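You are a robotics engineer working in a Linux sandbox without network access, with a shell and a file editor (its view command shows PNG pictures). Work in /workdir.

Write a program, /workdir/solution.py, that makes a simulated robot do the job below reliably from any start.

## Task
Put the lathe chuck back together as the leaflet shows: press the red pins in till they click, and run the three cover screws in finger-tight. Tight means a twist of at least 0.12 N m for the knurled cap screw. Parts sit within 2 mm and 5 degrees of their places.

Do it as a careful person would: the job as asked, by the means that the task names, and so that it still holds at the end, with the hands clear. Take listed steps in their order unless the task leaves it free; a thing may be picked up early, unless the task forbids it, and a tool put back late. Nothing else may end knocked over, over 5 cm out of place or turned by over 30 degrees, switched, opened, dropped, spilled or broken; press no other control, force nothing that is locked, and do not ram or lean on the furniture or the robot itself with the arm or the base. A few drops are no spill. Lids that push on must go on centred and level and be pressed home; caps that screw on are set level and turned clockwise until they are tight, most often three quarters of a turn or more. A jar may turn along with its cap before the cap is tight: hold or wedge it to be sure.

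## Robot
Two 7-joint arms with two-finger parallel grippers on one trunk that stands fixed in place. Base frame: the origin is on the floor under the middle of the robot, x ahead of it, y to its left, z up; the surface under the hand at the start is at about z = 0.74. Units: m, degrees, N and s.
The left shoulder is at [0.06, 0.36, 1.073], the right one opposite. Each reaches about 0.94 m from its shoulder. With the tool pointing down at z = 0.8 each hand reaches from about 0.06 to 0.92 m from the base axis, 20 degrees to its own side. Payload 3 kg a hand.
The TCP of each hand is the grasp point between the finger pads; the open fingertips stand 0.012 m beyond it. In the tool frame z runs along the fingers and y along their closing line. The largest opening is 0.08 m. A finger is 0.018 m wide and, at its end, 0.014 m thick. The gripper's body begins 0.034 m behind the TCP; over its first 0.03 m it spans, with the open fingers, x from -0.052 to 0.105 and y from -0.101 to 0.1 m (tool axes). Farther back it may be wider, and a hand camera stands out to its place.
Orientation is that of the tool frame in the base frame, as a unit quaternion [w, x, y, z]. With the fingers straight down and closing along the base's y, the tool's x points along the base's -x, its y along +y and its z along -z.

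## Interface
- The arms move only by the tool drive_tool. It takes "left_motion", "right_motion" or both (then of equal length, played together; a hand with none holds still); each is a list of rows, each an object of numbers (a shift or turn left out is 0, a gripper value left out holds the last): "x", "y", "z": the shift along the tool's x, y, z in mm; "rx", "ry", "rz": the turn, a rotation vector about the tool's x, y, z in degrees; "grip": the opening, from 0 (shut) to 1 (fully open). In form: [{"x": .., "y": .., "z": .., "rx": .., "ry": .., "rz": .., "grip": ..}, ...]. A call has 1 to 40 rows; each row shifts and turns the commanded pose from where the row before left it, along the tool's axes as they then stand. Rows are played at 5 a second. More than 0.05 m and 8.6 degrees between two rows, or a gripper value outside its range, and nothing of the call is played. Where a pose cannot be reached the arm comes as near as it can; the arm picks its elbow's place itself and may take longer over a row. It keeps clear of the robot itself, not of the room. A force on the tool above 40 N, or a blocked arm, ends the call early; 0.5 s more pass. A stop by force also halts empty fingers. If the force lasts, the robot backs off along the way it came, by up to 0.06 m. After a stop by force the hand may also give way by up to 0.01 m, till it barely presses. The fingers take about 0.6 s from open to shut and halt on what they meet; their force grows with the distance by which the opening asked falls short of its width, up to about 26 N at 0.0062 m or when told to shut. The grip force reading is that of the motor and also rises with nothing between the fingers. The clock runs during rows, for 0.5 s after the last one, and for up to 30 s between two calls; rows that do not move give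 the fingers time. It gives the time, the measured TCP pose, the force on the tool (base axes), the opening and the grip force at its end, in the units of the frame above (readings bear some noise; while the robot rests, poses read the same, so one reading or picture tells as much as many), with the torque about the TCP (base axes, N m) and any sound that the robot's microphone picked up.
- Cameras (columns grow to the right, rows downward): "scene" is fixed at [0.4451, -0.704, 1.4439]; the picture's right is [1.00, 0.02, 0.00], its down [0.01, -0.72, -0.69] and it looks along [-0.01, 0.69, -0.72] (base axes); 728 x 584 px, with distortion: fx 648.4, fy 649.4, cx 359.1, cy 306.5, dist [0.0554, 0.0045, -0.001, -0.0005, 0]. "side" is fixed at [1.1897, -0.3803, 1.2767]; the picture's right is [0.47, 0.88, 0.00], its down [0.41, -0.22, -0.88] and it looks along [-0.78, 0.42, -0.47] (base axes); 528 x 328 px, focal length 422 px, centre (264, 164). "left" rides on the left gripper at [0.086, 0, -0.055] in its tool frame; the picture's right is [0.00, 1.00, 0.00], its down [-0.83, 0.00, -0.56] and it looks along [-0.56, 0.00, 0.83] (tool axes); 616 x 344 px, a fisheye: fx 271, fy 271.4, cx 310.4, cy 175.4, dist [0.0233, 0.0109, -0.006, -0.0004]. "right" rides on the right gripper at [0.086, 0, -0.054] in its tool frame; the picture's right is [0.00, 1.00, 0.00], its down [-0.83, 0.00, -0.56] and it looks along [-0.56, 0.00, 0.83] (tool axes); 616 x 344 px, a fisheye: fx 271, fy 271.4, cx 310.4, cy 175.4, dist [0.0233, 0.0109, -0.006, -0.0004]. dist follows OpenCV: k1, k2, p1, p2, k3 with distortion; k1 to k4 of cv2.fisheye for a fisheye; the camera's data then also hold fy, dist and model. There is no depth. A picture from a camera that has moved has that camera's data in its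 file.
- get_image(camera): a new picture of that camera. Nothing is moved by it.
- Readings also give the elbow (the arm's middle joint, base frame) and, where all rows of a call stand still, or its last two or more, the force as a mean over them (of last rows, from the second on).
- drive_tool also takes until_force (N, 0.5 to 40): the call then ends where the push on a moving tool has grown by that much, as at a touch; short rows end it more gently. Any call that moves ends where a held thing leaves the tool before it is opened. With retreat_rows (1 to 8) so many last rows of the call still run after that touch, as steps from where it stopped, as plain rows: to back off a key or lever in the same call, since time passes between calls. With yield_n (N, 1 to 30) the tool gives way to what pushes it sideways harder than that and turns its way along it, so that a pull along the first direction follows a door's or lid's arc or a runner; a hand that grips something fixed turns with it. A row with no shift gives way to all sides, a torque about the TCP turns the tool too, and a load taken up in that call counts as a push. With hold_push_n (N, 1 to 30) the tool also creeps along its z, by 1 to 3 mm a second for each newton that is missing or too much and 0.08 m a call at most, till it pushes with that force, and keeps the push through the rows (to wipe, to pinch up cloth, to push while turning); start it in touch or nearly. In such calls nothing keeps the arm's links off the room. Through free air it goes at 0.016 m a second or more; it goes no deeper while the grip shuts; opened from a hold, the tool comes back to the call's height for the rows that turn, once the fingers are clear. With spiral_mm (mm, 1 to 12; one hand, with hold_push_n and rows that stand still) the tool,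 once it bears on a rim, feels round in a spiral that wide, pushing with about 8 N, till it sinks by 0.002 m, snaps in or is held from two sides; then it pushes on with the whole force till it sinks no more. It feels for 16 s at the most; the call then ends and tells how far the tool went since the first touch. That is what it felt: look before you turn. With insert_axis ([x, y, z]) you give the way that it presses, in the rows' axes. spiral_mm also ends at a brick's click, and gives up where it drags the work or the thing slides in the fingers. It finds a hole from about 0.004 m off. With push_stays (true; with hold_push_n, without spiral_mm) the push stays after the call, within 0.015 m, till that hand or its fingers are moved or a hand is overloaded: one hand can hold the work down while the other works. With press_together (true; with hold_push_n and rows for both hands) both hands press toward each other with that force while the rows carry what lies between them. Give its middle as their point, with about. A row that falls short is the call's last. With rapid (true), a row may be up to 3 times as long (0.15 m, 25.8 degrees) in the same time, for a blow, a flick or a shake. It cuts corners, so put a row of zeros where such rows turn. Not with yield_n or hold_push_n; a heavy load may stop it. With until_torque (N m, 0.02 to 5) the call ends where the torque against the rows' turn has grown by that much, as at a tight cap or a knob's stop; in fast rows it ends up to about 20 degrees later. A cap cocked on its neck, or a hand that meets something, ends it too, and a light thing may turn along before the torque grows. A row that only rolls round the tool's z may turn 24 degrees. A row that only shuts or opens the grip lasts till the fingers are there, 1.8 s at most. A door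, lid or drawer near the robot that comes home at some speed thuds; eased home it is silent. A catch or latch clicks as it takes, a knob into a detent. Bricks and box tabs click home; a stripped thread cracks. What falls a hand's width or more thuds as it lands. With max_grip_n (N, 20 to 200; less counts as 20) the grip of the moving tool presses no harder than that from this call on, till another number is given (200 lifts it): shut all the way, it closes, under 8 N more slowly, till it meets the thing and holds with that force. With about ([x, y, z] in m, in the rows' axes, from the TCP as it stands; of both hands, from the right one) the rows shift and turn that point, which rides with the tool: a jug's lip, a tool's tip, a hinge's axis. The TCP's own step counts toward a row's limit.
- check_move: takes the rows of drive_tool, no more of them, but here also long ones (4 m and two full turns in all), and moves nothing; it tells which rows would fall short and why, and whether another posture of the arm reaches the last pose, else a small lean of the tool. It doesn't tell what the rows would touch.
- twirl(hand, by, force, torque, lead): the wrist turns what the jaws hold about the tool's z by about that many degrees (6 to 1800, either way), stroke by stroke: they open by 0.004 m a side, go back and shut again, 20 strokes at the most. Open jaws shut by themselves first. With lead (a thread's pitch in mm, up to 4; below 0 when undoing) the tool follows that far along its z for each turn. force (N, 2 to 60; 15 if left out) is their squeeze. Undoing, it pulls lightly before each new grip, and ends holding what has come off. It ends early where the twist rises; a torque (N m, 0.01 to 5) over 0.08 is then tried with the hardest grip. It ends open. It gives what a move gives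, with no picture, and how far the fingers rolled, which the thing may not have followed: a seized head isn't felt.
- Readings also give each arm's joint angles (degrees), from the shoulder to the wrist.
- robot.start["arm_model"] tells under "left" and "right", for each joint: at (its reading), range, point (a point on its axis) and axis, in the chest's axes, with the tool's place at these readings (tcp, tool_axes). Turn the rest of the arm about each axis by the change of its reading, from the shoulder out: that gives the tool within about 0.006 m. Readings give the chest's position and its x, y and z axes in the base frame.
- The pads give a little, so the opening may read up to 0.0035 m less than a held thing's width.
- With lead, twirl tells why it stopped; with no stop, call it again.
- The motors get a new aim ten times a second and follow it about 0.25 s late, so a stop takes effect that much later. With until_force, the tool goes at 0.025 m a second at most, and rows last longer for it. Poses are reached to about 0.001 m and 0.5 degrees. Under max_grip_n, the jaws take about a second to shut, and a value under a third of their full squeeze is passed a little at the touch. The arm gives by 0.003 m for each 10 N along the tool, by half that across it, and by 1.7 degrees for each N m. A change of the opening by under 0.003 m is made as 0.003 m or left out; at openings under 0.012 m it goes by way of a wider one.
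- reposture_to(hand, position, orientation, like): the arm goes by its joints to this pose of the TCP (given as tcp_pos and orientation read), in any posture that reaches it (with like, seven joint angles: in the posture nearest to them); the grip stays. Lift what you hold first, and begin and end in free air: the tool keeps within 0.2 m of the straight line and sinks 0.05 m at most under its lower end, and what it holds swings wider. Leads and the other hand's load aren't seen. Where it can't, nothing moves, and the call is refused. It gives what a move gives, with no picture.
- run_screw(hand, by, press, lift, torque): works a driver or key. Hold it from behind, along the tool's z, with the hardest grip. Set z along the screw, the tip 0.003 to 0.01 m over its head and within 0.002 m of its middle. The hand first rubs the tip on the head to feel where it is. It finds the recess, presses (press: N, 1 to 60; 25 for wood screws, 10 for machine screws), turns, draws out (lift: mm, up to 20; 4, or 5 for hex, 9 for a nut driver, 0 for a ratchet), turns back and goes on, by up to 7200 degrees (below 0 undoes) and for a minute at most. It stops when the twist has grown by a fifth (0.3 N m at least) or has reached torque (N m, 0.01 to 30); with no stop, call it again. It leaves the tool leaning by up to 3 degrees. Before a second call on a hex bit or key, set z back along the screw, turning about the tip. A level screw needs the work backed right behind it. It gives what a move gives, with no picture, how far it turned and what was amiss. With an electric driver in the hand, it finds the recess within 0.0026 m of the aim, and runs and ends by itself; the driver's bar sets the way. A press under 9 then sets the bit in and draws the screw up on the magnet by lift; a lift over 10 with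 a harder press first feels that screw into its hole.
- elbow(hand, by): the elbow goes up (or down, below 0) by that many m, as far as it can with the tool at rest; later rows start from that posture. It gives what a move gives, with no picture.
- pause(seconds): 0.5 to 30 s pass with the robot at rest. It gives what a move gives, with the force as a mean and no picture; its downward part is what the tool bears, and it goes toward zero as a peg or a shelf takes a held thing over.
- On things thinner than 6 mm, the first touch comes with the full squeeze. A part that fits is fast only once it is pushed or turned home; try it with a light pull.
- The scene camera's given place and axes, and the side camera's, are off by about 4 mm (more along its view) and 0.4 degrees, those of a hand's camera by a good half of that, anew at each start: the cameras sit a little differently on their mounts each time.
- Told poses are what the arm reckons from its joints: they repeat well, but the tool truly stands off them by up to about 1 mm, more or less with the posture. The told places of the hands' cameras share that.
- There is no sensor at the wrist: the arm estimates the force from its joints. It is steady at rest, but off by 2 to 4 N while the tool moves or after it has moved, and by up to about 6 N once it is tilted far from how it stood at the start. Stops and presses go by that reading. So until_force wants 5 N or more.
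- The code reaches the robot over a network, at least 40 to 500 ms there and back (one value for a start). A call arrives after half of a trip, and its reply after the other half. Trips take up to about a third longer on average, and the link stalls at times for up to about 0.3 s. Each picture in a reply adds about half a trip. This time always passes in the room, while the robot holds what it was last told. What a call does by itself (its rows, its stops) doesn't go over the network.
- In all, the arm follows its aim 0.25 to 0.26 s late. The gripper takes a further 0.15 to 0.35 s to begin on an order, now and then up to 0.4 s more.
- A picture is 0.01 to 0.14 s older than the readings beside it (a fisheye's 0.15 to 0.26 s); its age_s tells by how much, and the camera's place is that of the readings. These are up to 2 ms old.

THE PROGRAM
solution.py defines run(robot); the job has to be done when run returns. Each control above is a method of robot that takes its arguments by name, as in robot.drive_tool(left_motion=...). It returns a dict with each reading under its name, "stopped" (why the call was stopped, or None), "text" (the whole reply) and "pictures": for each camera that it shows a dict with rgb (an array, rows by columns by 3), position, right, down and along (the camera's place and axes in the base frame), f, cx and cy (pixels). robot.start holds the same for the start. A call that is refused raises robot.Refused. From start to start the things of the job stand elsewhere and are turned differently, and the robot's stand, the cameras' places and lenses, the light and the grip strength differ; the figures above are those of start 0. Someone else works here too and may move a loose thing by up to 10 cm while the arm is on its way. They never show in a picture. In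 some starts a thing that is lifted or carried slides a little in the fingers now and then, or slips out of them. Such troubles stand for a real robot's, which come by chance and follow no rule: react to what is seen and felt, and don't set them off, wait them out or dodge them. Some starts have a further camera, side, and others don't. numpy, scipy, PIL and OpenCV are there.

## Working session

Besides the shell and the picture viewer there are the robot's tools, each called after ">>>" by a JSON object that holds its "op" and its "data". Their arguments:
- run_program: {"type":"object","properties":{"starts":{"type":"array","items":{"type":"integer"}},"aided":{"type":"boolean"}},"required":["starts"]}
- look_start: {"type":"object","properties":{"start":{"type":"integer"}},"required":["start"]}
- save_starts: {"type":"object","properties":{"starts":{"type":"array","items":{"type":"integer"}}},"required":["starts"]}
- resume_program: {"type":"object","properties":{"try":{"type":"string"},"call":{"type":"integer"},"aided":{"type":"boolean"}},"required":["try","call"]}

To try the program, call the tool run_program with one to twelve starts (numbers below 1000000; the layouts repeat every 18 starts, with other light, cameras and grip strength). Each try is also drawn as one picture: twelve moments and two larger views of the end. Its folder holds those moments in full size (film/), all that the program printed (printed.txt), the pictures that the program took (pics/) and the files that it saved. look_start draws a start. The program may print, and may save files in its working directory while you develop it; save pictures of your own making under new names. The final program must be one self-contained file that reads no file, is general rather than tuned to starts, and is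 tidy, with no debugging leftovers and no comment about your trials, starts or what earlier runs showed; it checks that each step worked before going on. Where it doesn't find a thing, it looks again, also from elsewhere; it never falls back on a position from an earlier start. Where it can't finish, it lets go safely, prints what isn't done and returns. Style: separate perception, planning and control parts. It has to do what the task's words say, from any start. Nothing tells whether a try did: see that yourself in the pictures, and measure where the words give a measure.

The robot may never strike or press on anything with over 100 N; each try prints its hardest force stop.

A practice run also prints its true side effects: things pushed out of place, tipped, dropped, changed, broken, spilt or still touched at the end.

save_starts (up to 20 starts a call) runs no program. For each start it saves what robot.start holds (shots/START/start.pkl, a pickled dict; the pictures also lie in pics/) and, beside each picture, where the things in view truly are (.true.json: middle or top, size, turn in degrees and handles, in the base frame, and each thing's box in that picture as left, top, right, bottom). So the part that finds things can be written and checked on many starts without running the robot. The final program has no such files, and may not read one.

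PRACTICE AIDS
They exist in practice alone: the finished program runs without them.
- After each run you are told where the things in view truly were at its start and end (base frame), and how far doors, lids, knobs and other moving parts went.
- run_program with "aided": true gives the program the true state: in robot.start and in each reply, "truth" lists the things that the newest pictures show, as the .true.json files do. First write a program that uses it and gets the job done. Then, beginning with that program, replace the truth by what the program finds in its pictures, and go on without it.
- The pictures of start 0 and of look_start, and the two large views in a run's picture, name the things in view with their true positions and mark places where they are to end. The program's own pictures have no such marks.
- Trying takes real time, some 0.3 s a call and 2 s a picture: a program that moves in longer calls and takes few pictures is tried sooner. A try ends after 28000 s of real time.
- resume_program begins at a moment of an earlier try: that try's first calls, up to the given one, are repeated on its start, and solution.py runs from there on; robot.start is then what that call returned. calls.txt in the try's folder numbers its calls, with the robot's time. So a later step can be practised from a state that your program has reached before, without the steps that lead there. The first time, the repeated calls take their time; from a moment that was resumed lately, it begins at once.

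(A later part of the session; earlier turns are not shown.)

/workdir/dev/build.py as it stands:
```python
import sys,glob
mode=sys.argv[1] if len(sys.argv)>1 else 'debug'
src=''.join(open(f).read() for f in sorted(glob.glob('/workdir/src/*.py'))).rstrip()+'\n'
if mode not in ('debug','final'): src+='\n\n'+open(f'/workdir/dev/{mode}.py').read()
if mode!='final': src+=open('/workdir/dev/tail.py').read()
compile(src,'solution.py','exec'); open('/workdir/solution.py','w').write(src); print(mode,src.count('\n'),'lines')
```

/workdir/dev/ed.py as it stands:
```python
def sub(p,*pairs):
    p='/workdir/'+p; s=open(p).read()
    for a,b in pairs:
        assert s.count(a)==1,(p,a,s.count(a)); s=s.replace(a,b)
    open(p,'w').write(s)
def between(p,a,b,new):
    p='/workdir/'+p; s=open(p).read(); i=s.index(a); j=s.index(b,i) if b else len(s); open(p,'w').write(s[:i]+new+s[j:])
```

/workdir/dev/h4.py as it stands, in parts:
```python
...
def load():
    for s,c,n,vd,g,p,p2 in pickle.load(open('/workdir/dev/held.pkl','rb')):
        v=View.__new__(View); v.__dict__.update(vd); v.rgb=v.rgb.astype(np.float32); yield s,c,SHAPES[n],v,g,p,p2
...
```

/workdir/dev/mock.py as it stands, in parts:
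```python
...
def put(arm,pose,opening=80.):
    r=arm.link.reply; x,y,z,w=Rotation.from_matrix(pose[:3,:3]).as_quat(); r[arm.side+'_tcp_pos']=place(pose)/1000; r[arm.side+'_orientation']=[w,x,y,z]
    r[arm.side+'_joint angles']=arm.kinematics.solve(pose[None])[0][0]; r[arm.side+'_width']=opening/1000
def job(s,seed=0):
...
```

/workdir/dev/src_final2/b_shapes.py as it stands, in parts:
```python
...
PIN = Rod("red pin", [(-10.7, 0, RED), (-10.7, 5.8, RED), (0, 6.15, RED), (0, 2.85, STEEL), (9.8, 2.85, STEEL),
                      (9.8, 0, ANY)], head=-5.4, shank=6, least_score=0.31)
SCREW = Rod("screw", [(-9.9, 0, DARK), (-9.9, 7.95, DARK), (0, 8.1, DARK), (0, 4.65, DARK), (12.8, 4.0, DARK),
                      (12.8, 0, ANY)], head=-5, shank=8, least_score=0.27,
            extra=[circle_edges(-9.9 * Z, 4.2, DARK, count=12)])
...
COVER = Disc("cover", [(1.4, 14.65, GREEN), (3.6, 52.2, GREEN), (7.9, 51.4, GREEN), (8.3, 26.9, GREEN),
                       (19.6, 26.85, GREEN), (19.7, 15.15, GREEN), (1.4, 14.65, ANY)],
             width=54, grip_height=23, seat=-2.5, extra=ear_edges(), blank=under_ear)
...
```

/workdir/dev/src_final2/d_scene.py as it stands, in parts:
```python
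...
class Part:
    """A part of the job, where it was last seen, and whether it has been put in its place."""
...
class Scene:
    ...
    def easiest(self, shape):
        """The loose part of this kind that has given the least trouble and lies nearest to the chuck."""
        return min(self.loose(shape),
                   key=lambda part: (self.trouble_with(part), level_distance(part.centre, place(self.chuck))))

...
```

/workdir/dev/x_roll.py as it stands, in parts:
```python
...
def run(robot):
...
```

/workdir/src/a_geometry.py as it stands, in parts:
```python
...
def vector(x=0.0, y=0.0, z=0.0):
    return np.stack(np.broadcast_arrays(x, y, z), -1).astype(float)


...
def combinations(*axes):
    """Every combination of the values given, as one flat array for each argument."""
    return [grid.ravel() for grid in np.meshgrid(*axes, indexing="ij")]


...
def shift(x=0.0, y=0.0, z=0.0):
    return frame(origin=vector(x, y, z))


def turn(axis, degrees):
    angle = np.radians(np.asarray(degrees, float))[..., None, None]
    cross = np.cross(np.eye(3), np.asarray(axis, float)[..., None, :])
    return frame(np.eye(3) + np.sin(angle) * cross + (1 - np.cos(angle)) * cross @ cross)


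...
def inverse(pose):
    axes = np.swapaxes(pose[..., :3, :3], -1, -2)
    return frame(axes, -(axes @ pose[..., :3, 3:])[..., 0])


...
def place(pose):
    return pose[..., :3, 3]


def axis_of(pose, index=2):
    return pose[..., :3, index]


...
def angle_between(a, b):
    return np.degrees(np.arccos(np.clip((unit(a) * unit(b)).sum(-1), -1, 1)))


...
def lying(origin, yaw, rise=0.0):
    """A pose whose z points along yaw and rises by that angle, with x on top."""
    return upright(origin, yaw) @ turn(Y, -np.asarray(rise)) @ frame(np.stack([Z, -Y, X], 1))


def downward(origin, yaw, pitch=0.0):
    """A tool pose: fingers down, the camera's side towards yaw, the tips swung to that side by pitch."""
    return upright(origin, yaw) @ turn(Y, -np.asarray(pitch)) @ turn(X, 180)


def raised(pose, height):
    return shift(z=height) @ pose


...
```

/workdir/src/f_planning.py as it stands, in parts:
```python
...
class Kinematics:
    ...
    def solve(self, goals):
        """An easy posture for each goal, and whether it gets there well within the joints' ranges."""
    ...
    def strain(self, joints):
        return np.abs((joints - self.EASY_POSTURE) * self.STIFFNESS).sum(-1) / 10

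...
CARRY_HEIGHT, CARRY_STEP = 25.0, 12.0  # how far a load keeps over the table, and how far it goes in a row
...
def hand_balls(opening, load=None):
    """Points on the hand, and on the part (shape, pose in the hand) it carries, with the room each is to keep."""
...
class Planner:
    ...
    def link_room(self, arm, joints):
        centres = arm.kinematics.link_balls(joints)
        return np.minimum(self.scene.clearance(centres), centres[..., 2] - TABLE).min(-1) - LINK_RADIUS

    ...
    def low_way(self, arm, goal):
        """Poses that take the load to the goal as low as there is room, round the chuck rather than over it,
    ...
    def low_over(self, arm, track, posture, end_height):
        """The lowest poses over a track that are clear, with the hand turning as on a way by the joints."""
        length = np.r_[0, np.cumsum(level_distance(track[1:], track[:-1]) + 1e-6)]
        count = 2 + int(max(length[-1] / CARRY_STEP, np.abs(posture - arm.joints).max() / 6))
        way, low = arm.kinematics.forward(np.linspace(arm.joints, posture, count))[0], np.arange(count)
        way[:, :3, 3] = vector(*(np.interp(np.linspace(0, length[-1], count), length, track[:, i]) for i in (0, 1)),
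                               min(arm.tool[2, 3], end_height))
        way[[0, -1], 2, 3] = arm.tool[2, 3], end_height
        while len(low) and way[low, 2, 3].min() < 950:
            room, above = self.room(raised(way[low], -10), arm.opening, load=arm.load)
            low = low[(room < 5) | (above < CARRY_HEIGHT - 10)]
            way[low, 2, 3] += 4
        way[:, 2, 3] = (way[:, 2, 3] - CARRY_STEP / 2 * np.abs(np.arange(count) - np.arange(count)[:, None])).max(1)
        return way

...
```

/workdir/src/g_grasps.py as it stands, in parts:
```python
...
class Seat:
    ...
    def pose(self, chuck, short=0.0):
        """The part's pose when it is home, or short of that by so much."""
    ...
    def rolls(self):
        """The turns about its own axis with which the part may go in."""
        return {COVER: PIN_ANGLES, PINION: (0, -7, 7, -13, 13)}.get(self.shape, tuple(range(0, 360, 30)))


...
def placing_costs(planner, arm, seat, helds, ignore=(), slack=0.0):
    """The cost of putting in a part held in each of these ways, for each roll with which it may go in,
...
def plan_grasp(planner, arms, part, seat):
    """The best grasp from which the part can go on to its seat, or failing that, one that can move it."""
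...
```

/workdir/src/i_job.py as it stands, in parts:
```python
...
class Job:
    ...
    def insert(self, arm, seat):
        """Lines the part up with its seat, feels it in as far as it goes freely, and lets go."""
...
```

```bash
cat /tmp/bash_jobs.1000/61220f5472fb/rc 2>/dev/null; cat /tmp/p4_0.txt /tmp/p4_5.txt /tmp/p4_10.txt /tmp/p4_14.txt; pgrep -fa p4.py
```

```text
0 l !r !l !l !l rv0rz810 rz810 rz810 l lv0lz810s240 !lz850s240 rz810s240 t177 
     ear:n22,h73/90,t2.9 ing:n22,h70/89,t3.6 ion:n36,h32/45,t1.4 ion:n40,h30/45,t2.9 ion:n25,h34/45,t3.5 pin:n21,h26/27,t2.5 pin:n17,h40/67,t3.8 pin:n13,h72/88,t2.1 pin:n22,h40/67,t4.9 pin:n19,h82/95,t1.9 pin:n43,h35/67,t7.5 pin:n23,h66/88,t2.0 ver:n36,h57/96,t6.6 rew:n27,h31/47,t2.4 rew:n30,h37/66,t5.5 rew:n28,h79/93,t3.4 rew:n25,h65/102,t5.8 rew:n22,h89/102,t0.9 rew:n33,h38/66,t5.2 rew:n19,h83/95,t2.4
1 l l r r r r?v0rz810 rz810 rz810 l !l18v3lz810s240 rz810s240 rz810s240 t183 
     ear:n28,h71/90,t4.5 ing:n26,h81/89,t4.8 ion:n35,h47/79,t2.6 ion:n39,h31/45,t3.8 ion:n22,h32/45,t3.7 pin:n32,h27/27,t5.1 pin:n24,h38/67,t5.2 pin:n33,h65/88,t1.6 pin:n23,h40/67,t5.6 pin:n22,h75/90,t2.7 pin:n20,h39/67,t5.6 pin:n21,h86/102,t2.1 ver:n29,h64/96,t6.2 rew:n24,h27/27,t2.3 rew:n14,h41/66,t6.2 rew:n48,h65/93,t3.6 rew:n23,h38/66,t5.9 rew:n24,h68/93,t3.0 rew:n15,h40/66,t4.9 rew:n36,h68/93,t2.9
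2 l l r r r r?v0rz850 rz810 r34v0rz810 l rz810s240 rz810s240 rz810s240 t176 
     ear:n36,h81/90,t5.6 ing:n16,h83/89,t3.1 ion:n30,h34/61,t1.8 ion:n41,h32/45,t3.2 ion:n24,h30/45,t2.9 pin:n21,h28/31,t3.2 pin:n20,h56/103,t4.3 pin:n16,h85/103,t0.9 pin:n24,h38/67,t5.9 pin:n22,h68/88,t2.3 pin:n17,h27/31,t4.4 pin:n19,h39/67,t4.9 pin:n17,h70/88,t1.7 ver:n26,h69/96,t5.7 rew:n32,h38/66,t6.2 rew:n26,h70/93,t2.9 rew:n25,h59/83,t4.8 rew:n24,h69/93,t3.7 rew:n40,h35/66,t5.1 rew:n20,h77/93,t1.9
5 l l r r r !lz850 r?v0rz810 rz850 l r22v0rz810s240 r45v0rz850s240 rv0rz850s240 t236 
     ear:n16,h84/90,t3.1 ing:n22,h69/89,t3.5 ion:n38,h36/49,t2.0 ion:n42,h30/45,t4.1 ion:n26,h31/45,t3.9 pin:n37,h45/103,t5.8 pin:n19,h92/115,t1.0 pin:n8,h84/107,t5.6 pin:n29,h38/67,t6.4 pin:n25,h81/88,t4.3 pin:n27,h48/103,t5.9 pin:n39,h87/109,t2.6 ver:n34,h57/96,t7.3 rew:n22,h26/27,t5.7 rew:n29,h38/66,t4.9 rew:n23,h74/93,t3.2 rew:n27,h30/35,t6.5 rew:n28,h49/102,t6.3 rew:n21,h97/113,t1.3 rew:n42,h27/30,t6.9 rew:n24,h51/102,t5.6 rew:n15,h89/102,t1.6
6 l l r r r r?v0rz810 r?v0rz810 !lz850 l !l12v0lz810s240 rz810s240 r?22v0rz810s240 t215 
     ear:n17,h82/90,t3.3 ing:n21,h71/89,t3.1 ion:n34,h35/45,t1.8 ion:n46,h28/45,t4.0 ion:n23,h31/45,t3.6 pin:n27,h27/31,t5.4 pin:n25,h38/67,t5.7 pin:n21,h90/111,t2.5 pin:n27,h31/35,t4.1 pin:n24,h39/67,t5.9 pin:n19,h75/88,t2.1 pin:n21,h62/103,t7.0 pin:n19,h85/103,t0.8 ver:n34,h57/96,t5.8 rew:n32,h27/31,t3.1 rew:n12,h42/66,t5.8 rew:n50,h64/93,t3.2 rew:n23,h46/66,t6.2 rew:n24,h68/93,t3.5 rew:n32,h31/36,t4.7 rew:n25,h39/66,t6.1 rew:n23,h84/97,t2.8
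7 l l r !l r !l18v0lz810 !l?v0lz810 r6v0rz810 l15 r?v0rz810s240 rv0rz810s240 rz810s240 t249 
     ear:n29,h60/90,t6.7 ing:n43,h63/89,t6.2 ion:n34,h36/45,t1.8 ion:n40,h29/45,t3.5 ion:n19,h33/45,t3.1 pin:n41,h37/81,t4.5 pin:n20,h40/67,t5.8 pin:n14,h72/88,t1.9 pin:n10,h26/27,t4.7 pin:n19,h39/67,t4.7 pin:n17,h70/88,t2.5 pin:n82,h28/35,t5.3 pin:n14,h42/67,t4.5 pin:n28,h71/88,t3.7 ver:n38,h54/96,t6.8 rew:n24,h33/35,t4.4 rew:n28,h38/66,t4.7 rew:n24,h72/93,t2.5 rew:n14,h28/31,t4.8 rew:n14,h41/66,t4.5 rew:n24,h90/99,t2.9 rew:n24,h40/66,t5.2 rew:n16,h79/93,t3.1
10 l l r r r !lv0lz810 rz810 rz850 l r?v0rz850s240 rv0rz810s240 rz850s240 t219 
     ear:n33,h69/90,t4.0 ing:n35,h55/89,t4.0 ion:n30,h34/61,t1.7 ion:n38,h32/45,t3.1 ion:n22,h32/45,t3.6 pin:n36,h27/27,t4.6 pin:n31,h37/67,t5.5 pin:n36,h68/88,t1.8 pin:n27,h37/67,t6.1 pin:n23,h75/88,t3.8 pin:NONE pin:n18,h86/103,t1.5 ver:n18,h83/96,t7.4 rew:n25,h31/35,t6.0 rew:n15,h64/102,t5.3 rew:n20,h90/102,t1.1 rew:n17,h29/43,t4.9 rew:n32,h46/66,t6.0 rew:n25,h69/93,t3.6 rew:n28,h53/102,t5.8 rew:n15,h90/102,t0.8
11 l l r r r rz810 !lz810 r?v0rz810 l rv0rz810s240 rz810s240 rv0rz810s240 t206 
     ear:n17,h82/90,t3.5 ing:n22,h79/89,t3.9 ion:n31,h32/45,t1.4 ion:n40,h31/45,t3.0 ion:n23,h32/45,t3.2 pin:n32,h39/67,t4.6 pin:n16,h70/88,t1.8 pin:n59,h40/67,t5.6 pin:n15,h83/92,t2.0 pin:n16,h31/33,t5.4 pin:n11,h44/67,t5.2 pin:n26,h65/88,t2.2 ver:n35,h56/96,t6.8 rew:n27,h30/35,t5.3 rew:n26,h38/66,t5.1 rew:n35,h63/93,t2.1 rew:n11,h82/107,t5.0 rew:n35,h63/93,t2.4 rew:n18,h28/35,t7.3 rew:n11,h43/66,t4.6 rew:n19,h75/93,t2.4
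12 l l !l r r r?v0rz810 rz810 r11v0rz810 l r?v0rz810s240 rz810s240 rz810s240 t194 
     ear:n29,h78/90,t3.7 ing:n24,h64/89,t3.0 ion:n28,h31/45,t1.2 ion:n41,h31/45,t2.6 ion:n24,h31/45,t2.6 pin:n31,h30/35,t4.2 pin:n25,h38/67,t5.9 pin:n22,h90/111,t1.9 pin:n22,h44/67,t4.7 pin:n19,h69/88,t2.3 pin:n29,h31/34,t5.2 pin:n31,h38/67,t4.6 pin:n20,h83/106,t2.1 ver:n40,h54/96,t6.0 rew:n22,h28/35,t4.0 rew:n35,h38/66,t5.6 rew:n23,h77/97,t2.9 rew:n20,h42/66,t5.7 rew:n25,h68/93,t3.0 rew:n43,h35/66,t5.1 rew:n23,h87/104,t2.4
14 l l !l r r r?v0rz850 r?v0rz810 rv0rz810 l rv0rz810s240 rv0rz810s240 r?11v0rz850s240 t268 
     ear:n18,h79/90,t2.9 ing:n38,h62/89,t5.3 ion:n30,h31/45,t1.4 ion:n43,h30/45,t3.9 ion:n26,h31/45,t4.1 pin:n32,h31/35,t6.7 pin:n25,h52/103,t5.7 pin:n22,h91/108,t1.0 pin:n17,h26/27,t5.0 pin:n22,h39/67,t5.4 pin:n19,h74/88,t2.0 pin:n23,h26/27,t6.9 pin:n38,h43/67,t7.0 pin:n20,h82/97,t2.7 ver:n32,h62/96,t5.7 rew:n33,h26/27,t5.3 rew:n29,h38/66,t5.0 rew:n28,h68/93,t3.2 rew:n18,h26/27,t3.5 rew:n32,h49/66,t6.0 rew:n25,h68/93,t3.1 rew:n13,h26/27,t4.0 rew:n13,h69/102,t5.2 rew:n19,h90/102,t1.0
15 l l r r7 r rz810 r?v0rz810 rz810 l r?v0rz810s240 rv0rz810s240 rv0rz810s240 t204 
     ear:n16,h84/90,t3.0 ing:n23,h67/89,t3.6 ion:n30,h32/45,t1.3 ion:n41,h29/45,t1.8 ion:n24,h32/45,t1.7 pin:n30,h37/67,t3.6 pin:n21,h86/98,t2.0 pin:n10,h28/35,t2.9 pin:n31,h43/67,t3.8 pin:n22,h75/88,t2.4 pin:n32,h45/67,t5.1 pin:n24,h77/98,t1.9 ver:n36,h56/96,t5.5 rew:n24,h32/47,t3.0 rew:n19,h39/66,t4.3 rew:n28,h67/93,t2.6 rew:n35,h26/27,t2.5 rew:n26,h45/66,t4.3 rew:n12,h74/93,t2.5 rew:n33,h39/55,t3.8 rew:n31,h37/66,t3.6 rew:n18,h83/93,t2.1
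```

```bash
cd /workdir/dev && pkill -f p4.py; cat /tmp/p4_0.txt /tmp/p4_5.txt /tmp/p4_10.txt /tmp/p4_14.txt | grep -c NONE; cat > p5.py <<'E'
from mock import *
import cProfile,pstats
J=job(13); P=J.planner; sc=J.scene; print(sc.back_wall, place(sc.chuck), J.right.kinematics.limits[3])
part=sc.easiest(COVER); g=plan_grasp(P,J.arms,part,J.seats[8]); a=g.arm; put(a,raised(g.tool,15),g.width); a.load=COVER,inverse(g.tool)@part.pose; sc.parts.remove(part)
seat=J.seats[8]; c=placing_costs(P,a,seat,a.load[1][None])[0]; T=seat.pose(a.chuck,seat.entry+5)@turn(Z,seat.rolls[c.argmin()])@inverse(a.load[1])
print(len(hand_balls(50,a.load)[0]))
cProfile.run('P.low_way(a,T)','/tmp/prof'); pstats.Stats('/tmp/prof').sort_stats('cumtime').print_stats(12)
E
OMP_NUM_THREADS=1 python p5.py | cut -c1-150 | head -40
```

```text
1
1015.0 [570.  50. 810.] [  6. 174.]
681
Wed Dec 30 13:16:10 2026    /tmp/prof

         450505 function calls (450497 primitive calls) in 2.011 seconds

   Ordered by: cumulative time
   List reduced from 222 to 12 due to restriction <12>

   ncalls  tottime  percall  cumtime  percall filename:lineno(function)
        1    0.000    0.000    2.011    2.011 {built-in method builtins.exec}
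        1    0.000    0.000    2.011    2.011 <string>:1(<module>)
        1    0.000    0.000    2.011    2.011 /workdir/src/f_planning.py:181(low_way)
        5    0.004    0.001    1.879    0.376 /workdir/src/f_planning.py:194(low_over)
       98    0.005    0.000    1.879    0.019 /workdir/src/f_planning.py:128(room)
       99    0.256    0.003    1.569    0.016 /workdir/src/d_scene.py:52(clearance)
    10193    0.937    0.000    0.937    0.000 {method 'reduce' of 'numpy.ufunc' objects}
     3518    0.173    0.000    0.780    0.000 /workdir/src/a_geometry.py:132(box_distance)
       98    0.002    0.000    0.557    0.006 /workdir/src/d_scene.py:86(chuck_distance)
     1444    0.054    0.000    0.443    0.000 /workdir/src/a_geometry.py:137(tube_distance)
     3609    0.003    0.000    0.404    0.000 {method 'max' of 'numpy.ndarray' objects}
```

```bash
cd /workdir && python - <<'E'
import sys; sys.path.insert(0,'/workdir/dev')
from ed import sub
sub('src/f_planning.py',('''            low = low[(room < 5) | (above < CARRY_HEIGHT - 10)]
            way[low, 2, 3] += 4
''','''            lacking = np.maximum(5 - room, CARRY_HEIGHT - 10 - above)
            way[low, 2, 3] += np.where(lacking > 0, np.maximum(lacking + 0.5, 5), 0)
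            low = low[lacking > 0]
'''))
E
cd dev && OMP_NUM_THREADS=1 python p5.py | cut -c1-150 | sed -n 1,16p | grep -i "seconds\|room"; cat > p6.py <<'E'
from mock import *
J=job(13); P=J.planner; sc=J.scene
sc.parts=[p for p in sc.parts if p.shape is not SCREW and p.shape is not PIN]
for xy in ((929,-240),(900,-300),(930,-400),(880,-480),(300,-520),(270,-200),(265,0)):
    out=[]
    for yaw in range(0,360,45):
        part=Part(SCREW,lying(vector(*xy,748),yaw)@shift(z=-SCREW.middle)); sc.parts.append(part)
        try: g=plan_grasp(P,[J.right,J.left],part,J.seats[-1]); out.append(('D' if g.direct else 'r' if g.width else '?')+'%d'%angle_between(axis_of(g.tool),-Z))
        except Setback: out.append('--')
        sc.parts.remove(part)
    print(xy,' '.join(out),flush=True)
E
OMP_NUM_THREADS=1 timeout 500 python p6.py
```

```text
         298634 function calls (298626 primitive calls) in 0.829 seconds
       55    0.002    0.000    0.719    0.013 /workdir/src/f_planning.py:128(room)
(929, -240) -- -- -- -- -- -- -- --
(900, -300) r18 r22 ?22 r25 r22 r22 ?22 r25
(930, -400) r34 r45 ?45 r45 r45 ?45 ?45 r45
(880, -480) r11 r22 ?22 r22 r22 r22 ?22 r18
(300, -520) r45 r45 ?45 r34 r45 r45 ?45 r34
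(270, -200) D0 D0 D0 D0 D0 r0 D0 D0
(265, 0) D0 D0 D0 D0 D0 D0 D0 D0
```

```bash
cd /workdir/dev && cat > p7.py <<'E'
from mock import *
J=job(13); P=J.planner; sc=J.scene; a=J.right
sc.parts=[p for p in sc.parts if p.shape is not SCREW and p.shape is not PIN]
yaw,pitch,lean=combinations(np.arange(0,360,15),(-45,-34,-22,0,22,34,45,55),(-30,-20,-10,0,10,20,30))
T=downward(vector(929,-240,748),yaw,pitch)@turn(X,lean)@shift(x=-5*np.sign(pitch)*0,z=-9)
room,above=P.room(T,26); j,ok=a.kinematics.solve(T); st=a.kinematics.strain(j); lr=P.link_room(a,j)
k=ok&(room>0)&(lr>0)
print(ok.sum(),(room>0).sum(),k.sum())
for i in np.flatnonzero(k)[np.argsort(np.abs(lean[k])+np.abs(pitch[k])/3)][:30]: print(yaw[i],pitch[i],lean[i],'room %.0f above %.1f strain %.1f link %.0f'%(room[i],above[i],st[i],lr[i]),j[i].round())
E
OMP_NUM_THREADS=1 timeout 500 python p7.py
```

```text
184 118 42
225 -45 0 room 16 above -30.8 strain 2.4 link 28 [ -3.  87.  22.  37.  26.  29. -72.]
45 55 0 room 22 above -7.5 strain 2.9 link 66 [-7. 86. 29. 42. 40. 24. 88.]
210 -45 -10 room 11 above -33.0 strain 2.4 link 27 [ -3.  86.  22.  39.  28.  27. -63.]
60 45 -10 room 17 above -4.6 strain 2.4 link 32 [-3. 87. 22. 36. 27. 30. 96.]
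240 -45 10 room 17 above -33.0 strain 2.4 link 32 [ -3.  87.  22.  36.  27.  30. -84.]
225 -45 10 room 3 above -33.0 strain 2.3 link 26 [ -3.  83.  22.  48.  21.  12. -68.]
240 -22 20 room 4 above -7.5 strain 1.5 link 25 [  5.  86.   6.  34.  -0.  31. -52.]
30 55 10 room 16 above -9.8 strain 3.0 link 40 [-7. 86. 31. 44. 41. 20. 95.]
60 55 -10 room 22 above -9.8 strain 2.9 link 66 [-6. 88. 29. 38. 40. 29. 80.]
45 55 -10 room 7 above -9.8 strain 3.2 link 22 [-9. 87. 39. 49. 31.  6. 90.]
285 0 30 room 13 above -9.1 strain 1.5 link 26 [   5.   85.    5.   36.   -0.   29. -100.]
270 0 30 room 17 above -9.1 strain 1.7 link 29 [  8.  85.   0.  36.  -8.  30. -76.]
240 -34 20 room 9 above -14.3 strain 1.8 link 27 [  1.  82.  14.  46.  12.  18. -66.]
255 -34 20 room 11 above -14.3 strain 2.0 link 17 [ -0.  88.  17.  33.  18.  32. -86.]
75 34 -20 room 11 above -8.0 strain 2.0 link 17 [-0. 88. 17. 33. 18. 32. 94.]
195 -45 -20 room 10 above -36.4 strain 2.6 link 25 [ -4.  85.  25.  42.  31.  23. -58.]
255 -45 20 room 15 above -36.4 strain 2.5 link 41 [ -4.  88.  24.  35.  30.  31. -98.]
240 -45 20 room 12 above -36.4 strain 2.5 link 24 [ -4.  83.  26.  48.  25.  12. -85.]
60 45 -20 room 12 above -7.8 strain 2.5 link 24 [-4. 83. 26. 48. 25. 12. 95.]
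75 45 -20 room 15 above -7.8 strain 2.5 link 41 [-4. 88. 24. 35. 30. 31. 82.]
270 -22 30 room 17 above -14.8 strain 1.8 link 22 [  1.  84.  14.  40.  14.  26. -96.]
165 -22 -30 room 1 above -14.8 strain 2.0 link 19 [-0. 91. 20. 27. 10. 36. -3.]
255 -22 30 room 22 above -14.8 strain 1.5 link 31 [  4.  81.   8.  47.   5.  17. -70.]
345 22 30 room 1 above -14.8 strain 2.0 link 19 [  -0.   91.   20.   27.   10.   36. -183.]
60 55 -20 room 15 above -13.0 strain 3.3 link 27 [-9. 86. 38. 47. 40. 11. 73.]
15 55 20 room 12 above -13.0 strain 3.2 link 36 [-8. 86. 35. 46. 43. 15. 98.]
75 55 -20 room 18 above -13.0 strain 2.9 link 62 [-5. 91. 28. 32. 41. 34. 72.]
270 -34 30 room 17 above -19.6 strain 2.3 link 25 [  -3.   86.   21.   37.   25.   29. -107.]
255 -34 30 room 24 above -19.6 strain 2.2 link 27 [ -2.  82.  20.  48.  18.  12. -88.]
75 34 -30 room 5 above -17.4 strain 2.2 link 27 [-2. 82. 20. 48. 18. 12. 92.]
```

```bash
cd /workdir && python dev/build.py debug
```

```text
debug 2186 lines
```

>>> {"op": "run_program", "data": {"starts": [10802,10813,10805,10801,3605,1812]}}

```text
start 10802: the program ran to its end; ended at 1319 s after 649 calls; force stops 1, the hardest at 40 N; side effects: none; picture: runs/038_start10802/film.png
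truly, at the start (base frame, m): scroll gear middle [0.607, 0.175, 0.752], turned -33.0 degrees; thrust ring middle [0.468, 0.189, 0.744], turned -67.0 degrees; back cover middle [0.508, 0.328, 0.75], turned 92.0 degrees; pinion middle [0.542, -0.162, 0.761], turned -86.0 degrees; pinion middle [0.546, -0.227, 0.761], turned -86.0 degrees; pinion middle [0.551, -0.292, 0.761], turned -86.0 degrees; retaining pin middle [0.378, 0.043, 0.746], turned -8.0 degrees; knurled cap screw middle [0.334, 0.118, 0.748], turned 76.0 degrees; retaining pin middle [0.366, -0.103, 0.746], turned -86.0 degrees; knurled cap screw middle [0.361, -0.012, 0.748], turned -131.0 degrees; retaining pin middle [0.357, -0.299, 0.746], turned -129.0 degrees; knurled cap screw middle [0.421, -0.198, 0.748], turned -36.0 degrees; parts block middle [0.59, -0.224, 0.749], turned -86.0 degrees; leaflet middle [0.808, 0.155, 0.873], turned -86.0 degrees
truly, at the end (base frame, m): scroll gear middle [0.52, 0.05, 0.786], turned -1.0 degrees; thrust ring middle [0.52, 0.05, 0.802], turned -64.0 degrees; back cover middle [0.525, 0.042, 0.817], turned 30.0 degrees; pinion middle [0.495, 0.008, 0.794], turned -30.0 degrees; pinion middle [0.569, 0.05, 0.794], turned 90.0 degrees; pinion middle [0.495, 0.093, 0.794], turned -150.0 degrees; retaining pin middle [0.58, 0.05, 0.81], turned 70.0 degrees; knurled cap screw middle [0.46, 0.05, 0.813], turned -74.0 degrees; retaining pin middle [0.49, 0.102, 0.81], turned 126.0 degrees; knurled cap screw middle [0.55, 0.102, 0.813], turned -57.0 degrees; retaining pin middle [0.49, -0.002, 0.81], turned -81.0 degrees; knurled cap screw middle [0.55, -0.002, 0.813], turned -62.0 degrees; parts block middle [0.59, -0.224, 0.749], turned -86.0 degrees
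Setback with the thrust ring: the thrust ring slipped out of the fingers.
Setback with the pinion: the pinion slipped out of the fingers.
The chuck is together: the pins are pressed home and the screws are tight.
cpu 116 calls 628 pics 84

start 10813: the program ran to its end; ended at 1251 s after 678 calls; force stops 0; side effects: none; picture: runs/038_start10813/film.png
truly, at the start (base frame, m): scroll gear middle [0.664, 0.167, 0.752], turned -47.0 degrees; thrust ring middle [0.408, -0.017, 0.744], turned 104.0 degrees; back cover middle [0.573, 0.445, 0.75], turned -163.0 degrees; pinion middle [0.441, -0.168, 0.761], turned -71.0 degrees; pinion middle [0.462, -0.229, 0.761], turned -71.0 degrees; pinion middle [0.483, -0.291, 0.761], turned -71.0 degrees; retaining pin middle [0.525, 0.144, 0.746], turned 118.0 degrees; knurled cap screw middle [0.424, 0.064, 0.748], turned 119.0 degrees; retaining pin middle [0.525, -0.384, 0.746], turned -4.0 degrees; knurled cap screw middle [0.713, -0.02, 0.748], turned -80.0 degrees; retaining pin middle [0.503, -0.055, 0.746], turned -100.0 degrees; knurled cap screw middle [0.764, -0.233, 0.748], turned -37.0 degrees; parts block middle [0.503, -0.215, 0.749], turned -71.0 degrees; leaflet middle [0.874, 0.053, 0.873], turned -88.0 degrees
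truly, at the end (base frame, m): thrust ring middle [0.57, 0.05, 0.802], turned 162.0 degrees; back cover middle [0.574, 0.058, 0.817], turned 150.0 degrees; pinion middle [0.545, 0.093, 0.794], turned -150.0 degrees; pinion middle [0.545, 0.007, 0.794], turned -30.0 degrees; pinion middle [0.619, 0.05, 0.794], turned 90.0 degrees; retaining pin middle [0.54, 0.102, 0.81], turned -115.0 degrees; knurled cap screw middle [0.51, 0.05, 0.813], turned -75.0 degrees; retaining pin middle [0.63, 0.05, 0.81], turned -153.0 degrees; knurled cap screw middle [0.6, -0.002, 0.813], turned -53.0 degrees; retaining pin middle [0.54, -0.002, 0.81], turned -66.0 degrees; knurled cap screw middle [0.6, 0.102, 0.813], turned -66.0 degrees; parts block middle [0.503, -0.215, 0.749], turned -71.0 degrees
Setback with the cover: it has been moved.
The chuck is together: the pins are pressed home and the screws are tight.
cpu 118 calls 654 pics 83

start 10805: the program ran to its end; ended at 2282 s after 1031 calls; force stops 2, the hardest at 56 N; side effects: none; picture: runs/038_start10805/film.png
truly, at the start (base frame, m): scroll gear middle [0.325, 0.02, 0.752], turned -155.0 degrees; thrust ring middle [0.442, 0.186, 0.744], turned -177.0 degrees; back cover middle [0.476, 0.33, 0.75], turned -179.0 degrees; pinion middle [0.427, -0.3, 0.761], turned -85.0 degrees; pinion middle [0.432, -0.365, 0.761], turned -85.0 degrees; pinion middle [0.438, -0.429, 0.761], turned -85.0 degrees; retaining pin middle [0.551, -0.171, 0.746], turned -47.0 degrees; knurled cap screw middle [0.313, -0.33, 0.748], turned -13.0 degrees; retaining pin middle [0.307, -0.119, 0.746], turned -26.0 degrees; knurled cap screw middle [0.589, -0.398, 0.747], turned 28.0 degrees; retaining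 pin middle [0.353, -0.13, 0.746], turned 165.0 degrees; knurled cap screw middle [0.675, -0.242, 0.748], turned 79.0 degrees; leaflet middle [0.707, 0.027, 0.873], turned -82.0 degrees; parts block middle [0.476, -0.361, 0.749], turned -85.0 degrees
truly, at the end (base frame, m): scroll gear middle [0.47, -0.05, 0.786], turned 147.0 degrees; thrust ring middle [0.47, -0.05, 0.802], turned 153.0 degrees; back cover middle [0.462, -0.05, 0.817], turned -90.0 degrees; pinion middle [0.445, -0.007, 0.794], turned -150.0 degrees; pinion middle [0.445, -0.092, 0.794], turned -30.0 degrees; pinion middle [0.519, -0.05, 0.794], turned 90.0 degrees; retaining pin middle [0.53, -0.05, 0.81], turned 62.0 degrees; knurled cap screw middle [0.41, -0.05, 0.813], turned -126.0 degrees; retaining pin middle [0.44, 0.002, 0.81], turned -90.0 degrees; knurled cap screw middle [0.5, -0.102, 0.813], turned 64.0 degrees; retaining pin middle [0.44, -0.102, 0.81], turned 82.0 degrees; knurled cap screw middle [0.671, -0.199, 0.748], turned -82.0 degrees; parts block middle [0.476, -0.362, 0.749], turned -85.0 degrees
Setback with the red pin: it is not where it was seen.
Setback with the red pin: the red pin slipped out of the fingers.
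Setback with the screw: the screw slipped out of the fingers.
Setback with the screw: no hand can get at the screw.
Setback with the screw: the screw slipped out of the fingers.
Setback with the screw: no hand can get at the screw.
Setback with the screw: no hand can get at the screw.
Setback with the screw: no hand can get at the screw.
Setback with the screw: no hand can get at the screw.
Setback with the screw: no hand can get at the screw.
Setback with the screw: no hand can get at the screw.
Setback with the screw: no hand can get at the screw.
Setback with the screw: no hand can get at the screw.
Setback with the screw: no hand can get at the screw.
Setback with the screw: no hand can get at the screw.
Setback with the screw: no hand can get at the screw.
Not done: the screw at 300 degrees round the chuck.
cpu 420 calls 1007 pics 232

start 10801: the program ran to its end; ended at 1526 s after 759 calls; force stops 0; side effects: none; picture: runs/038_start10801/film.png
truly, at the start (base frame, m): scroll gear middle [0.424, 0.203, 0.752], turned -180.0 degrees; thrust ring middle [0.67, 0.182, 0.744], turned -40.0 degrees; back cover middle [0.513, 0.383, 0.75], turned 122.0 degrees; pinion middle [0.557, -0.104, 0.761], turned -78.0 degrees; pinion middle [0.57, -0.168, 0.761], turned -78.0 degrees; pinion middle [0.584, -0.232, 0.761], turned -78.0 degrees; retaining pin middle [0.491, -0.222, 0.746], turned -30.0 degrees; knurled cap screw middle [0.703, 0.093, 0.748], turned 94.0 degrees; retaining pin middle [0.431, 0.07, 0.746], turned -166.0 degrees; knurled cap screw middle [0.405, -0.085, 0.748], turned 84.0 degrees; retaining pin middle [0.394, 0.013, 0.746], turned -167.0 degrees; knurled cap screw middle [0.391, -0.202, 0.748], turned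 -59.0 degrees; parts block middle [0.613, -0.159, 0.749], turned -78.0 degrees; leaflet middle [0.872, 0.158, 0.873], turned -103.0 degrees
truly, at the end (base frame, m): scroll gear middle [0.57, 0.1, 0.786], turned -27.0 degrees; thrust ring middle [0.57, 0.1, 0.802], turned 143.0 degrees; back cover middle [0.575, 0.093, 0.817], turned 30.0 degrees; pinion middle [0.619, 0.1, 0.794], turned 90.0 degrees; pinion middle [0.545, 0.143, 0.794], turned -150.0 degrees; pinion middle [0.545, 0.058, 0.794], turned -30.0 degrees; retaining pin middle [0.54, 0.048, 0.81], turned -120.0 degrees; knurled cap screw middle [0.6, 0.152, 0.813], turned -49.0 degrees; retaining pin middle [0.63, 0.1, 0.81], turned -84.0 degrees; knurled cap screw middle [0.51, 0.1, 0.813], turned -74.0 degrees; retaining pin middle [0.54, 0.152, 0.81], turned 97.0 degrees; knurled cap screw middle [0.6, 0.048, 0.813], turned 70.0 degrees
Setback with the scroll gear: it has been moved.
Setback with the scroll gear: the scroll gear slipped out of the fingers.
Setback with the screw: a move of the right hand was stopped: stopped (left hand): the held thing left the tool; the commanded pose is now the measured one.
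Setback while clearing the hands: the screw slipped out of the fingers.
The chuck is together: the pins are pressed home and the screws are tight.
cpu 138 calls 736 pics 96

start 3605: the program ran to its end; ended at 1636 s after 833 calls; force stops 2, the hardest at 54 N; side effects: none; picture: runs/038_start3605/film.png
truly, at the start (base frame, m): scroll gear middle [0.325, 0.02, 0.752], turned -155.0 degrees; thrust ring middle [0.442, 0.186, 0.744], turned -177.0 degrees; back cover middle [0.476, 0.33, 0.75], turned -179.0 degrees; pinion middle [0.427, -0.3, 0.761], turned -85.0 degrees; pinion middle [0.432, -0.365, 0.761], turned -85.0 degrees; pinion middle [0.438, -0.429, 0.761], turned -85.0 degrees; retaining pin middle [0.551, -0.171, 0.746], turned -47.0 degrees; knurled cap screw middle [0.313, -0.33, 0.748], turned -13.0 degrees; retaining pin middle [0.307, -0.119, 0.746], turned -26.0 degrees; knurled cap screw middle [0.589, -0.398, 0.747], turned 28.0 degrees; retaining pin middle [0.353, -0.13, 0.746], turned 165.0 degrees; knurled cap screw middle [0.675, -0.242, 0.748], turned 79.0 degrees; parts block middle [0.476, -0.361, 0.749], turned -85.0 degrees; leaflet middle [0.707, 0.027, 0.873], turned -82.0 degrees
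truly, at the end (base frame, m): scroll gear middle [0.47, -0.05, 0.786], turned -67.0 degrees; thrust ring middle [0.47, -0.05, 0.802], turned 63.0 degrees; back cover middle [0.475, -0.042, 0.817], turned 150.0 degrees; pinion middle [0.445, -0.007, 0.794], turned -150.0 degrees; pinion middle [0.445, -0.092, 0.794], turned -30.0 degrees; pinion middle [0.519, -0.05, 0.794], turned 90.0 degrees; retaining pin middle [0.44, 0.002, 0.81], turned -81.0 degrees; knurled cap screw middle [0.5, -0.102, 0.813], turned 92.0 degrees; retaining pin middle [0.44, -0.102, 0.81], turned -90.0 degrees; knurled cap screw middle [0.5, 0.002, 0.813], turned 62.0 degrees; retaining pin middle [0.53, -0.05, 0.81], turned -19.0 degrees; knurled cap screw middle [0.41, -0.05, 0.813], turned 55.0 degrees; parts block middle [0.475, -0.361, 0.749], turned -85.0 degrees
Setback with the red pin: the red pin slipped out of the fingers.
Setback with the screw: the screw slipped out of the fingers.
Setback with the screw: the screw slipped out of the fingers.
The chuck is together: the pins are pressed home and the screws are tight.
cpu 156 calls 807 pics 103

start 1812: the program ran to its end; ended at 1356 s after 732 calls; force stops 1, the hardest at 40 N; side effects: none; picture: runs/038_start1812/film.png
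truly, at the start (base frame, m): scroll gear middle [0.513, 0.215, 0.752], turned 46.0 degrees; thrust ring middle [0.605, 0.358, 0.744], turned 116.0 degrees; back cover middle [0.519, 0.496, 0.75], turned -134.0 degrees; pinion middle [0.603, -0.128, 0.761], turned -89.0 degrees; pinion middle [0.604, -0.193, 0.761], turned -89.0 degrees; pinion middle [0.606, -0.258, 0.761], turned -89.0 degrees; retaining pin middle [0.429, 0.061, 0.746], turned -104.0 degrees; knurled cap screw middle [0.639, -0.039, 0.748], turned 101.0 degrees; retaining pin middle [0.831, -0.146, 0.746], turned -10.0 degrees; knurled cap screw middle [0.454, -0.268, 0.748], turned -169.0 degrees; retaining pin middle [0.713, -0.004, 0.746], turned 37.0 degrees; knurled cap screw middle [0.559, -0.046, 0.748], turned 122.0 degrees; parts block middle [0.648, -0.192, 0.749], turned -89.0 degrees; leaflet middle [0.93, 0.135, 0.873], turned -80.0 degrees
truly, at the end (base frame, m): scroll gear middle [0.62, 0.1, 0.786], turned 133.0 degrees; thrust ring middle [0.62, 0.1, 0.802], turned -125.0 degrees; back cover middle [0.611, 0.1, 0.817], turned -90.0 degrees; pinion middle [0.669, 0.1, 0.794], turned 90.0 degrees; pinion middle [0.595, 0.143, 0.794], turned -150.0 degrees; pinion middle [0.596, 0.057, 0.794], turned -30.0 degrees; retaining pin middle [0.59, 0.152, 0.81], turned 180.0 degrees; knurled cap screw middle [0.65, 0.152, 0.813], turned -35.0 degrees; retaining pin middle [0.59, 0.048, 0.81], turned 35.0 degrees; knurled cap screw middle [0.65, 0.048, 0.813], turned -64.0 degrees; retaining pin middle [0.68, 0.1, 0.81], turned 142.0 degrees; knurled cap screw middle [0.56, 0.1, 0.813], turned -48.0 degrees
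Setback with the red pin: the red pin slipped out of the fingers.
The chuck is together: the pins are pressed home and the screws are tight.
cpu 140 calls 706 pics 89
```

```bash
cd /workdir && for d in runs/038_*; do echo "== $d"; grep -n "force on the tool\|above 40\|over 40" $d/log.txt | cut -c1-260; grep -B2 "SETBACK.*\(slipped\|left the tool\)" $d/log.txt | cut -c1-190; done
```

```text
== runs/038_start10801
 116.8  #52 l m3 [397.5 296.  782.3] F [ 0.4  0.1 -7. ] w 51.4 j7 -9  
 120.0  #53 l m29 [478.5 268.4 805.5] F [-1.9  0.2 -0.8] w 41.4 j7 -51  stopped in row 9 (left hand): the held thing left the tool; the commanded pose is now the measured one
 120.0 SETBACK the scroll gear slipped out of the fingers
--
1244.3  #600 r m7 [ 482.1 -182.8  975.7] F [1.3 1.8 1.4] w 21.8 j7 -133  
1247.2  #601 r J [ 434.2 -401.5 1026. ] F [0.8 1.4 3.6] w 21.8 [-16 -23   7 148  12  62 -50]  stopped (left hand): the held thing left the tool; the commanded pose is now the measured one
1247.2 SETBACK a move of the right hand was stopped: stopped (left hand): the held thing left the tool; the commanded pose is now the measured one
1249.1  #602 r J [ 400.2 -470.4 1050.1] F [1.2 0.9 3. ] w 21.8 [ -8 -33 -10 154  -6  60 -13]  
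1254.3  #603 l m7 [ 462.  -129.   953.1] F [-1.1 -1.8 -0.4] w 0.0 j7 63  
1254.3 SETBACK the screw slipped out of the fingers
== runs/038_start10802
563: 733.8  #346 l m40 [489.6  -2.6 833.7] F [0.3 1.  0.9] w 0.0 j7 77 _force=34 heard: snap | stopped in row 18 (left hand): the force on the tool passed its limit at 40 N (the readings are from after the stop); the commanded pose is now the measured one
 111.4  #53 l m2 [468.  188.4 769.1] F [-1.8  1.  -1.9] w 50.5 j7 1  
 113.7  #54 l m18 [469.1 184.3 812.3] F [ 0.5  1.3 -2.2] w 32.8 j7 -1  stopped in row 4 (left hand): the held thing left the tool; the commanded pose is now the measured one
 113.7 SETBACK the thrust ring slipped out of the fingers
--
 204.9  #96 r g [ 524.7 -162.9  769.9] F [ 0.7  0.1 -0.7] w 16.8 j7 23  
 206.2  #97 r m2 [ 524.7 -163.   785.2] F [ 1.5  0.2 -0.8] w 0.0 j7 23  stopped in row 2 (right hand): the held thing left the tool; the commanded pose is now the measured one
 206.2 SETBACK the pinion slipped out of the fingers
== runs/038_start10805
365: 545.4  #253 r m40 [438.8   2.2 833.1] F [-1.3  0.6  0.9] w 9.9 j7 -130 _force=34 heard: snap | stopped in row 19 (right hand): the force on the tool passed its limit at 50 N (the readings are from after the stop); the commanded pose is now the measured on
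591: 785.3  #373 l m22 [530.4 -50.6 833.1] F [-1.9  1.1  3.7] w 1.0 j7 38 _force=39 heard: snap | stopped in row 14 (left hand): the force on the tool passed its limit at 56 N (the readings are from after the stop); the commanded pose is now the measured one
 409.3  #194 l m2 [ 342.  -127.6  768.9] F [ 0.8  0.4 -1.1] w 4.8 j7 63  
 416.6  #195 l m38 [371.5 109.2 788.8] F [-0.9  0.7 -0.3] w 0.0 j7 -35  stopped in row 26 (left hand): the held thing left the tool; the commanded pose is now the measured one
 416.6 SETBACK the red pin slipped out of the fingers
--
 874.7  #418 r m3 [ 672.9 -248.4  770.2] F [-1.4  0.  -0.2] w 15.6 j7 -84  
 883.4  #419 r m36 [ 592.5 -243.2  831.4] F [-1.5  0.1 -0.5] w 0.0 j7 -164  stopped in row 32 (right hand): the held thing left the tool; the commanded pose is now the measured one
 883.4 SETBACK the screw slipped out of the fingers
--
 981.2  #460 r m2 [ 306.4 -328.8  771.3] F [-0.1 -1.1 -1.9] w 15.6 j7 2  
 987.3  #461 r m28 [ 489.7 -324.3  790.7] F [-1.  -0.3 -1. ] w 0.0 j7 11  stopped in row 17 (right hand): the held thing left the tool; the commanded pose is now the measured one
 987.3 SETBACK the screw slipped out of the fingers
== runs/038_start10813
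== runs/038_start1812
409: 465.1  #244 l m40 [591.4 152.4 832. ] F [-0.7 -0.7  1.5] w 10.2 j7 -72 _force=34 heard: snap | stopped in row 20 (left hand): the force on the tool passed its limit at 40 N (the readings are from after the stop); the commanded pose is now the measured one
 562.9  #294 r J [ 399.2 -470.1 1050.5] F [2.1 1.  0.4] w 21.9 [ -8 -34 -10 154  -6  60 -13]  
 567.9  #295 l m40 [527.1  20.5 835.2] F [ 0.7  1.  -0.5] w 0.0 j7 -98  stopped in row 20 (left hand): the held thing left the tool; the commanded pose is now the measured one
 567.9 SETBACK the red pin slipped out of the fingers
== runs/038_start3605
346: 486.5  #234 l m40 [439.2   3.  832.9] F [-0.5 -0.8  0.9] w 10.0 j7 41 _force=34 heard: snap | stopped in row 22 (left hand): the force on the tool passed its limit at 54 N (the readings are from after the stop); the commanded pose is now the measured one
459: 605.2  #294 r m21 [ 441.8 -101.7  834.3] F [0.3 1.2 0.8] w 0.3 j7 -140 _force=39 heard: snap | stopped in row 14 (right hand): the force on the tool passed its limit at 42 N (the readings are from after the stop); the commanded pose is now the measured on
 322.6  #159 l m2 [ 342.3 -125.7  769.4] F [ 0.7 -0.9 -0.4] w 4.7 j7 61  
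 328.7  #160 l m38 [350.4  48.2 785.2] F [ 0.7 -0.7  1.3] w 0.0 j7 -16  stopped in row 22 (left hand): the held thing left the tool; the commanded pose is now the measured one
 328.7 SETBACK the red pin slipped out of the fingers
--
 844.0  #409 r m2 [ 673.6 -250.1  769.9] F [-0.8 -0.3  0. ] w 15.7 j7 -84  
 850.5  #410 r m36 [ 624.  -252.6  933.5] F [-1.1  1.5  0.2] w 0.0 j7 -133  heard: thud | stopped in row 21 (right hand): the held thing left the tool; the commanded pose is now the measured
 850.5 SETBACK the screw slipped out of the fingers
--
1102.1  #539 r m3 [ 308.  -328.6  771.3] F [-1.8  0.5 -0.2] w 15.8 j7 3  
1110.8  #540 r m28 [ 600.2 -314.5  782.3] F [-1.9 -0.4 -1. ] w 0.0 j7 17  stopped in row 28 (right hand): the held thing left the tool; the commanded pose is now the measured one
1110.8 SETBACK the screw slipped out of the fingers
```

```bash
cd /workdir && grep -n "SETBACK" runs/038_start10805/log.txt | head -8 | cut -c1-140; grep -n "FIT.* screw pics \[[0-9]*, [0-9]*\]" runs/038_start10805/log.txt | cut -c1-170 | tail -22
```

```text
225: 341.8 SETBACK it is not where it was seen
257: 416.6 SETBACK the red pin slipped out of the fingers
643: 883.4 SETBACK the screw slipped out of the fingers
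660: 920.4 SETBACK no hand can get at the screw
684: 987.3 SETBACK the screw slipped out of the fingers
1063:1518.8 SETBACK no hand can get at the screw
1079:1560.2 SETBACK no hand can get at the screw
1093:1601.7 SETBACK no hand can get at the screw
1351:2013.1 FIT599 screw pics [905, 907] at [437.82   3.5  821.07] axis [-0.97  0.03  0.24] score 0.2 moved [ 2.7   1.05 -0.64 -1.8  13.74  0.01]
1352:2013.1 FIT600 screw pics [905, 907] at [436.83   2.16 820.07] axis [-0.97 -0.08  0.21] score 0.19 moved [ 1.79  1.93 -0.08 -7.09 12.42 -0.  ]
1353:2013.1 FIT601 screw pics [905, 907] at [435.97   1.6  819.28] axis [-0.94 -0.28  0.2 ] score 0.21 moved [ 1.01  1.4   0.57 -7.33 11.86  0.26]
1354:2013.1 FIT602 screw pics [905, 907] at [367.23   2.87 748.68] axis [-0.96  0.25 -0.14] score 0.19 moved [ 0.58  0.23  1.72  9.57 -7.89 -0.04]
1355:2013.1 FIT603 screw pics [905, 907] at [366.24   1.09 748.51] axis [-0.99 -0.02 -0.1 ] score 0.2 moved [ 0.41  1.04  0.09  0.96 -6.02  0.  ]
1356:2013.1 FIT604 screw pics [905, 907] at [367.53   2.31 749.47] axis [-0.98  0.14 -0.12] score 0.2 moved [ 1.37 -0.2   1.26  3.87 -6.89 -0.04]
1357:2013.1 FIT605 screw pics [905, 907] at [366.18   0.47 748.32] axis [-0.99 -0.11 -0.11] score 0.2 moved [ 0.22  0.14  0.09 -5.62 -6.58  0.01]
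1358:2013.1 FIT606 screw pics [905, 907] at [478.68 -39.38 836.3 ] axis [0.64 0.7  0.31] score 0.21  
1359:2013.1 FIT607 screw pics [905, 907] at [472.1  -46.59 833.03] axis [-0.62 -0.7  -0.35] score 0.28  
1360:2013.1 FIT608 screw pics [905, 907] at [480.06 -44.04 833.83] axis [ 0.95 -0.28 -0.15] score 0.22  
1361:2013.1 FIT609 screw pics [905, 907] at [472.08 -46.57 833.04] axis [-0.62 -0.7  -0.35] score 0.29  
1362:2013.1 FIT610 screw pics [905, 907] at [473.31 -38.65 834.38] axis [-0.58  0.81 -0.04] score 0.21  
1363:2013.1 FIT611 screw pics [905, 907] at [472.01 -46.56 833.01] axis [-0.63 -0.69 -0.35] score 0.29  
1364:2013.1 FIT612 screw pics [905, 907] at [472.87 -39.58 834.33] axis [-0.74  0.67 -0.03] score 0.22  
1365:2013.1 FIT613 screw pics [905, 907] at [472.  -46.6 833. ] axis [-0.62 -0.7  -0.36] score 0.29  
1366:2013.1 FIT614 screw pics [905, 907] at [499.09   1.58 824.03] axis [-0. -0. -1.] score 0.12 moved [-0.57 -0.59 -1.74  0.19 -0.15 -0.  ]
1392:2102.6 FIT621 screw pics [937, 940] at [ 672.08 -198.33  747.42] axis [-0.99 -0.14 -0.02] score 0.48  
1393:2102.6 FIT622 screw pics [937, 940] at [ 672.07 -198.34  747.43] axis [-0.99 -0.14 -0.02] score 0.48  
1420:2185.0 FIT629 screw pics [971, 973] at [ 672.   -198.58  748.19] axis [-0.99 -0.13 -0.03] score 0.47  
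1421:2185.0 FIT630 screw pics [971, 973] at [ 672.01 -198.58  748.19] axis [-0.99 -0.13 -0.03] score 0.47  
1448:2270.1 FIT637 screw pics [1004, 1006] at [ 672.23 -198.46  747.98] axis [-0.99 -0.13 -0.03] score 0.47  
1449:2270.1 FIT638 screw pics [1004, 1006] at [ 672.28 -198.44  747.95] axis [-0.99 -0.12 -0.04] score 0.47  
```

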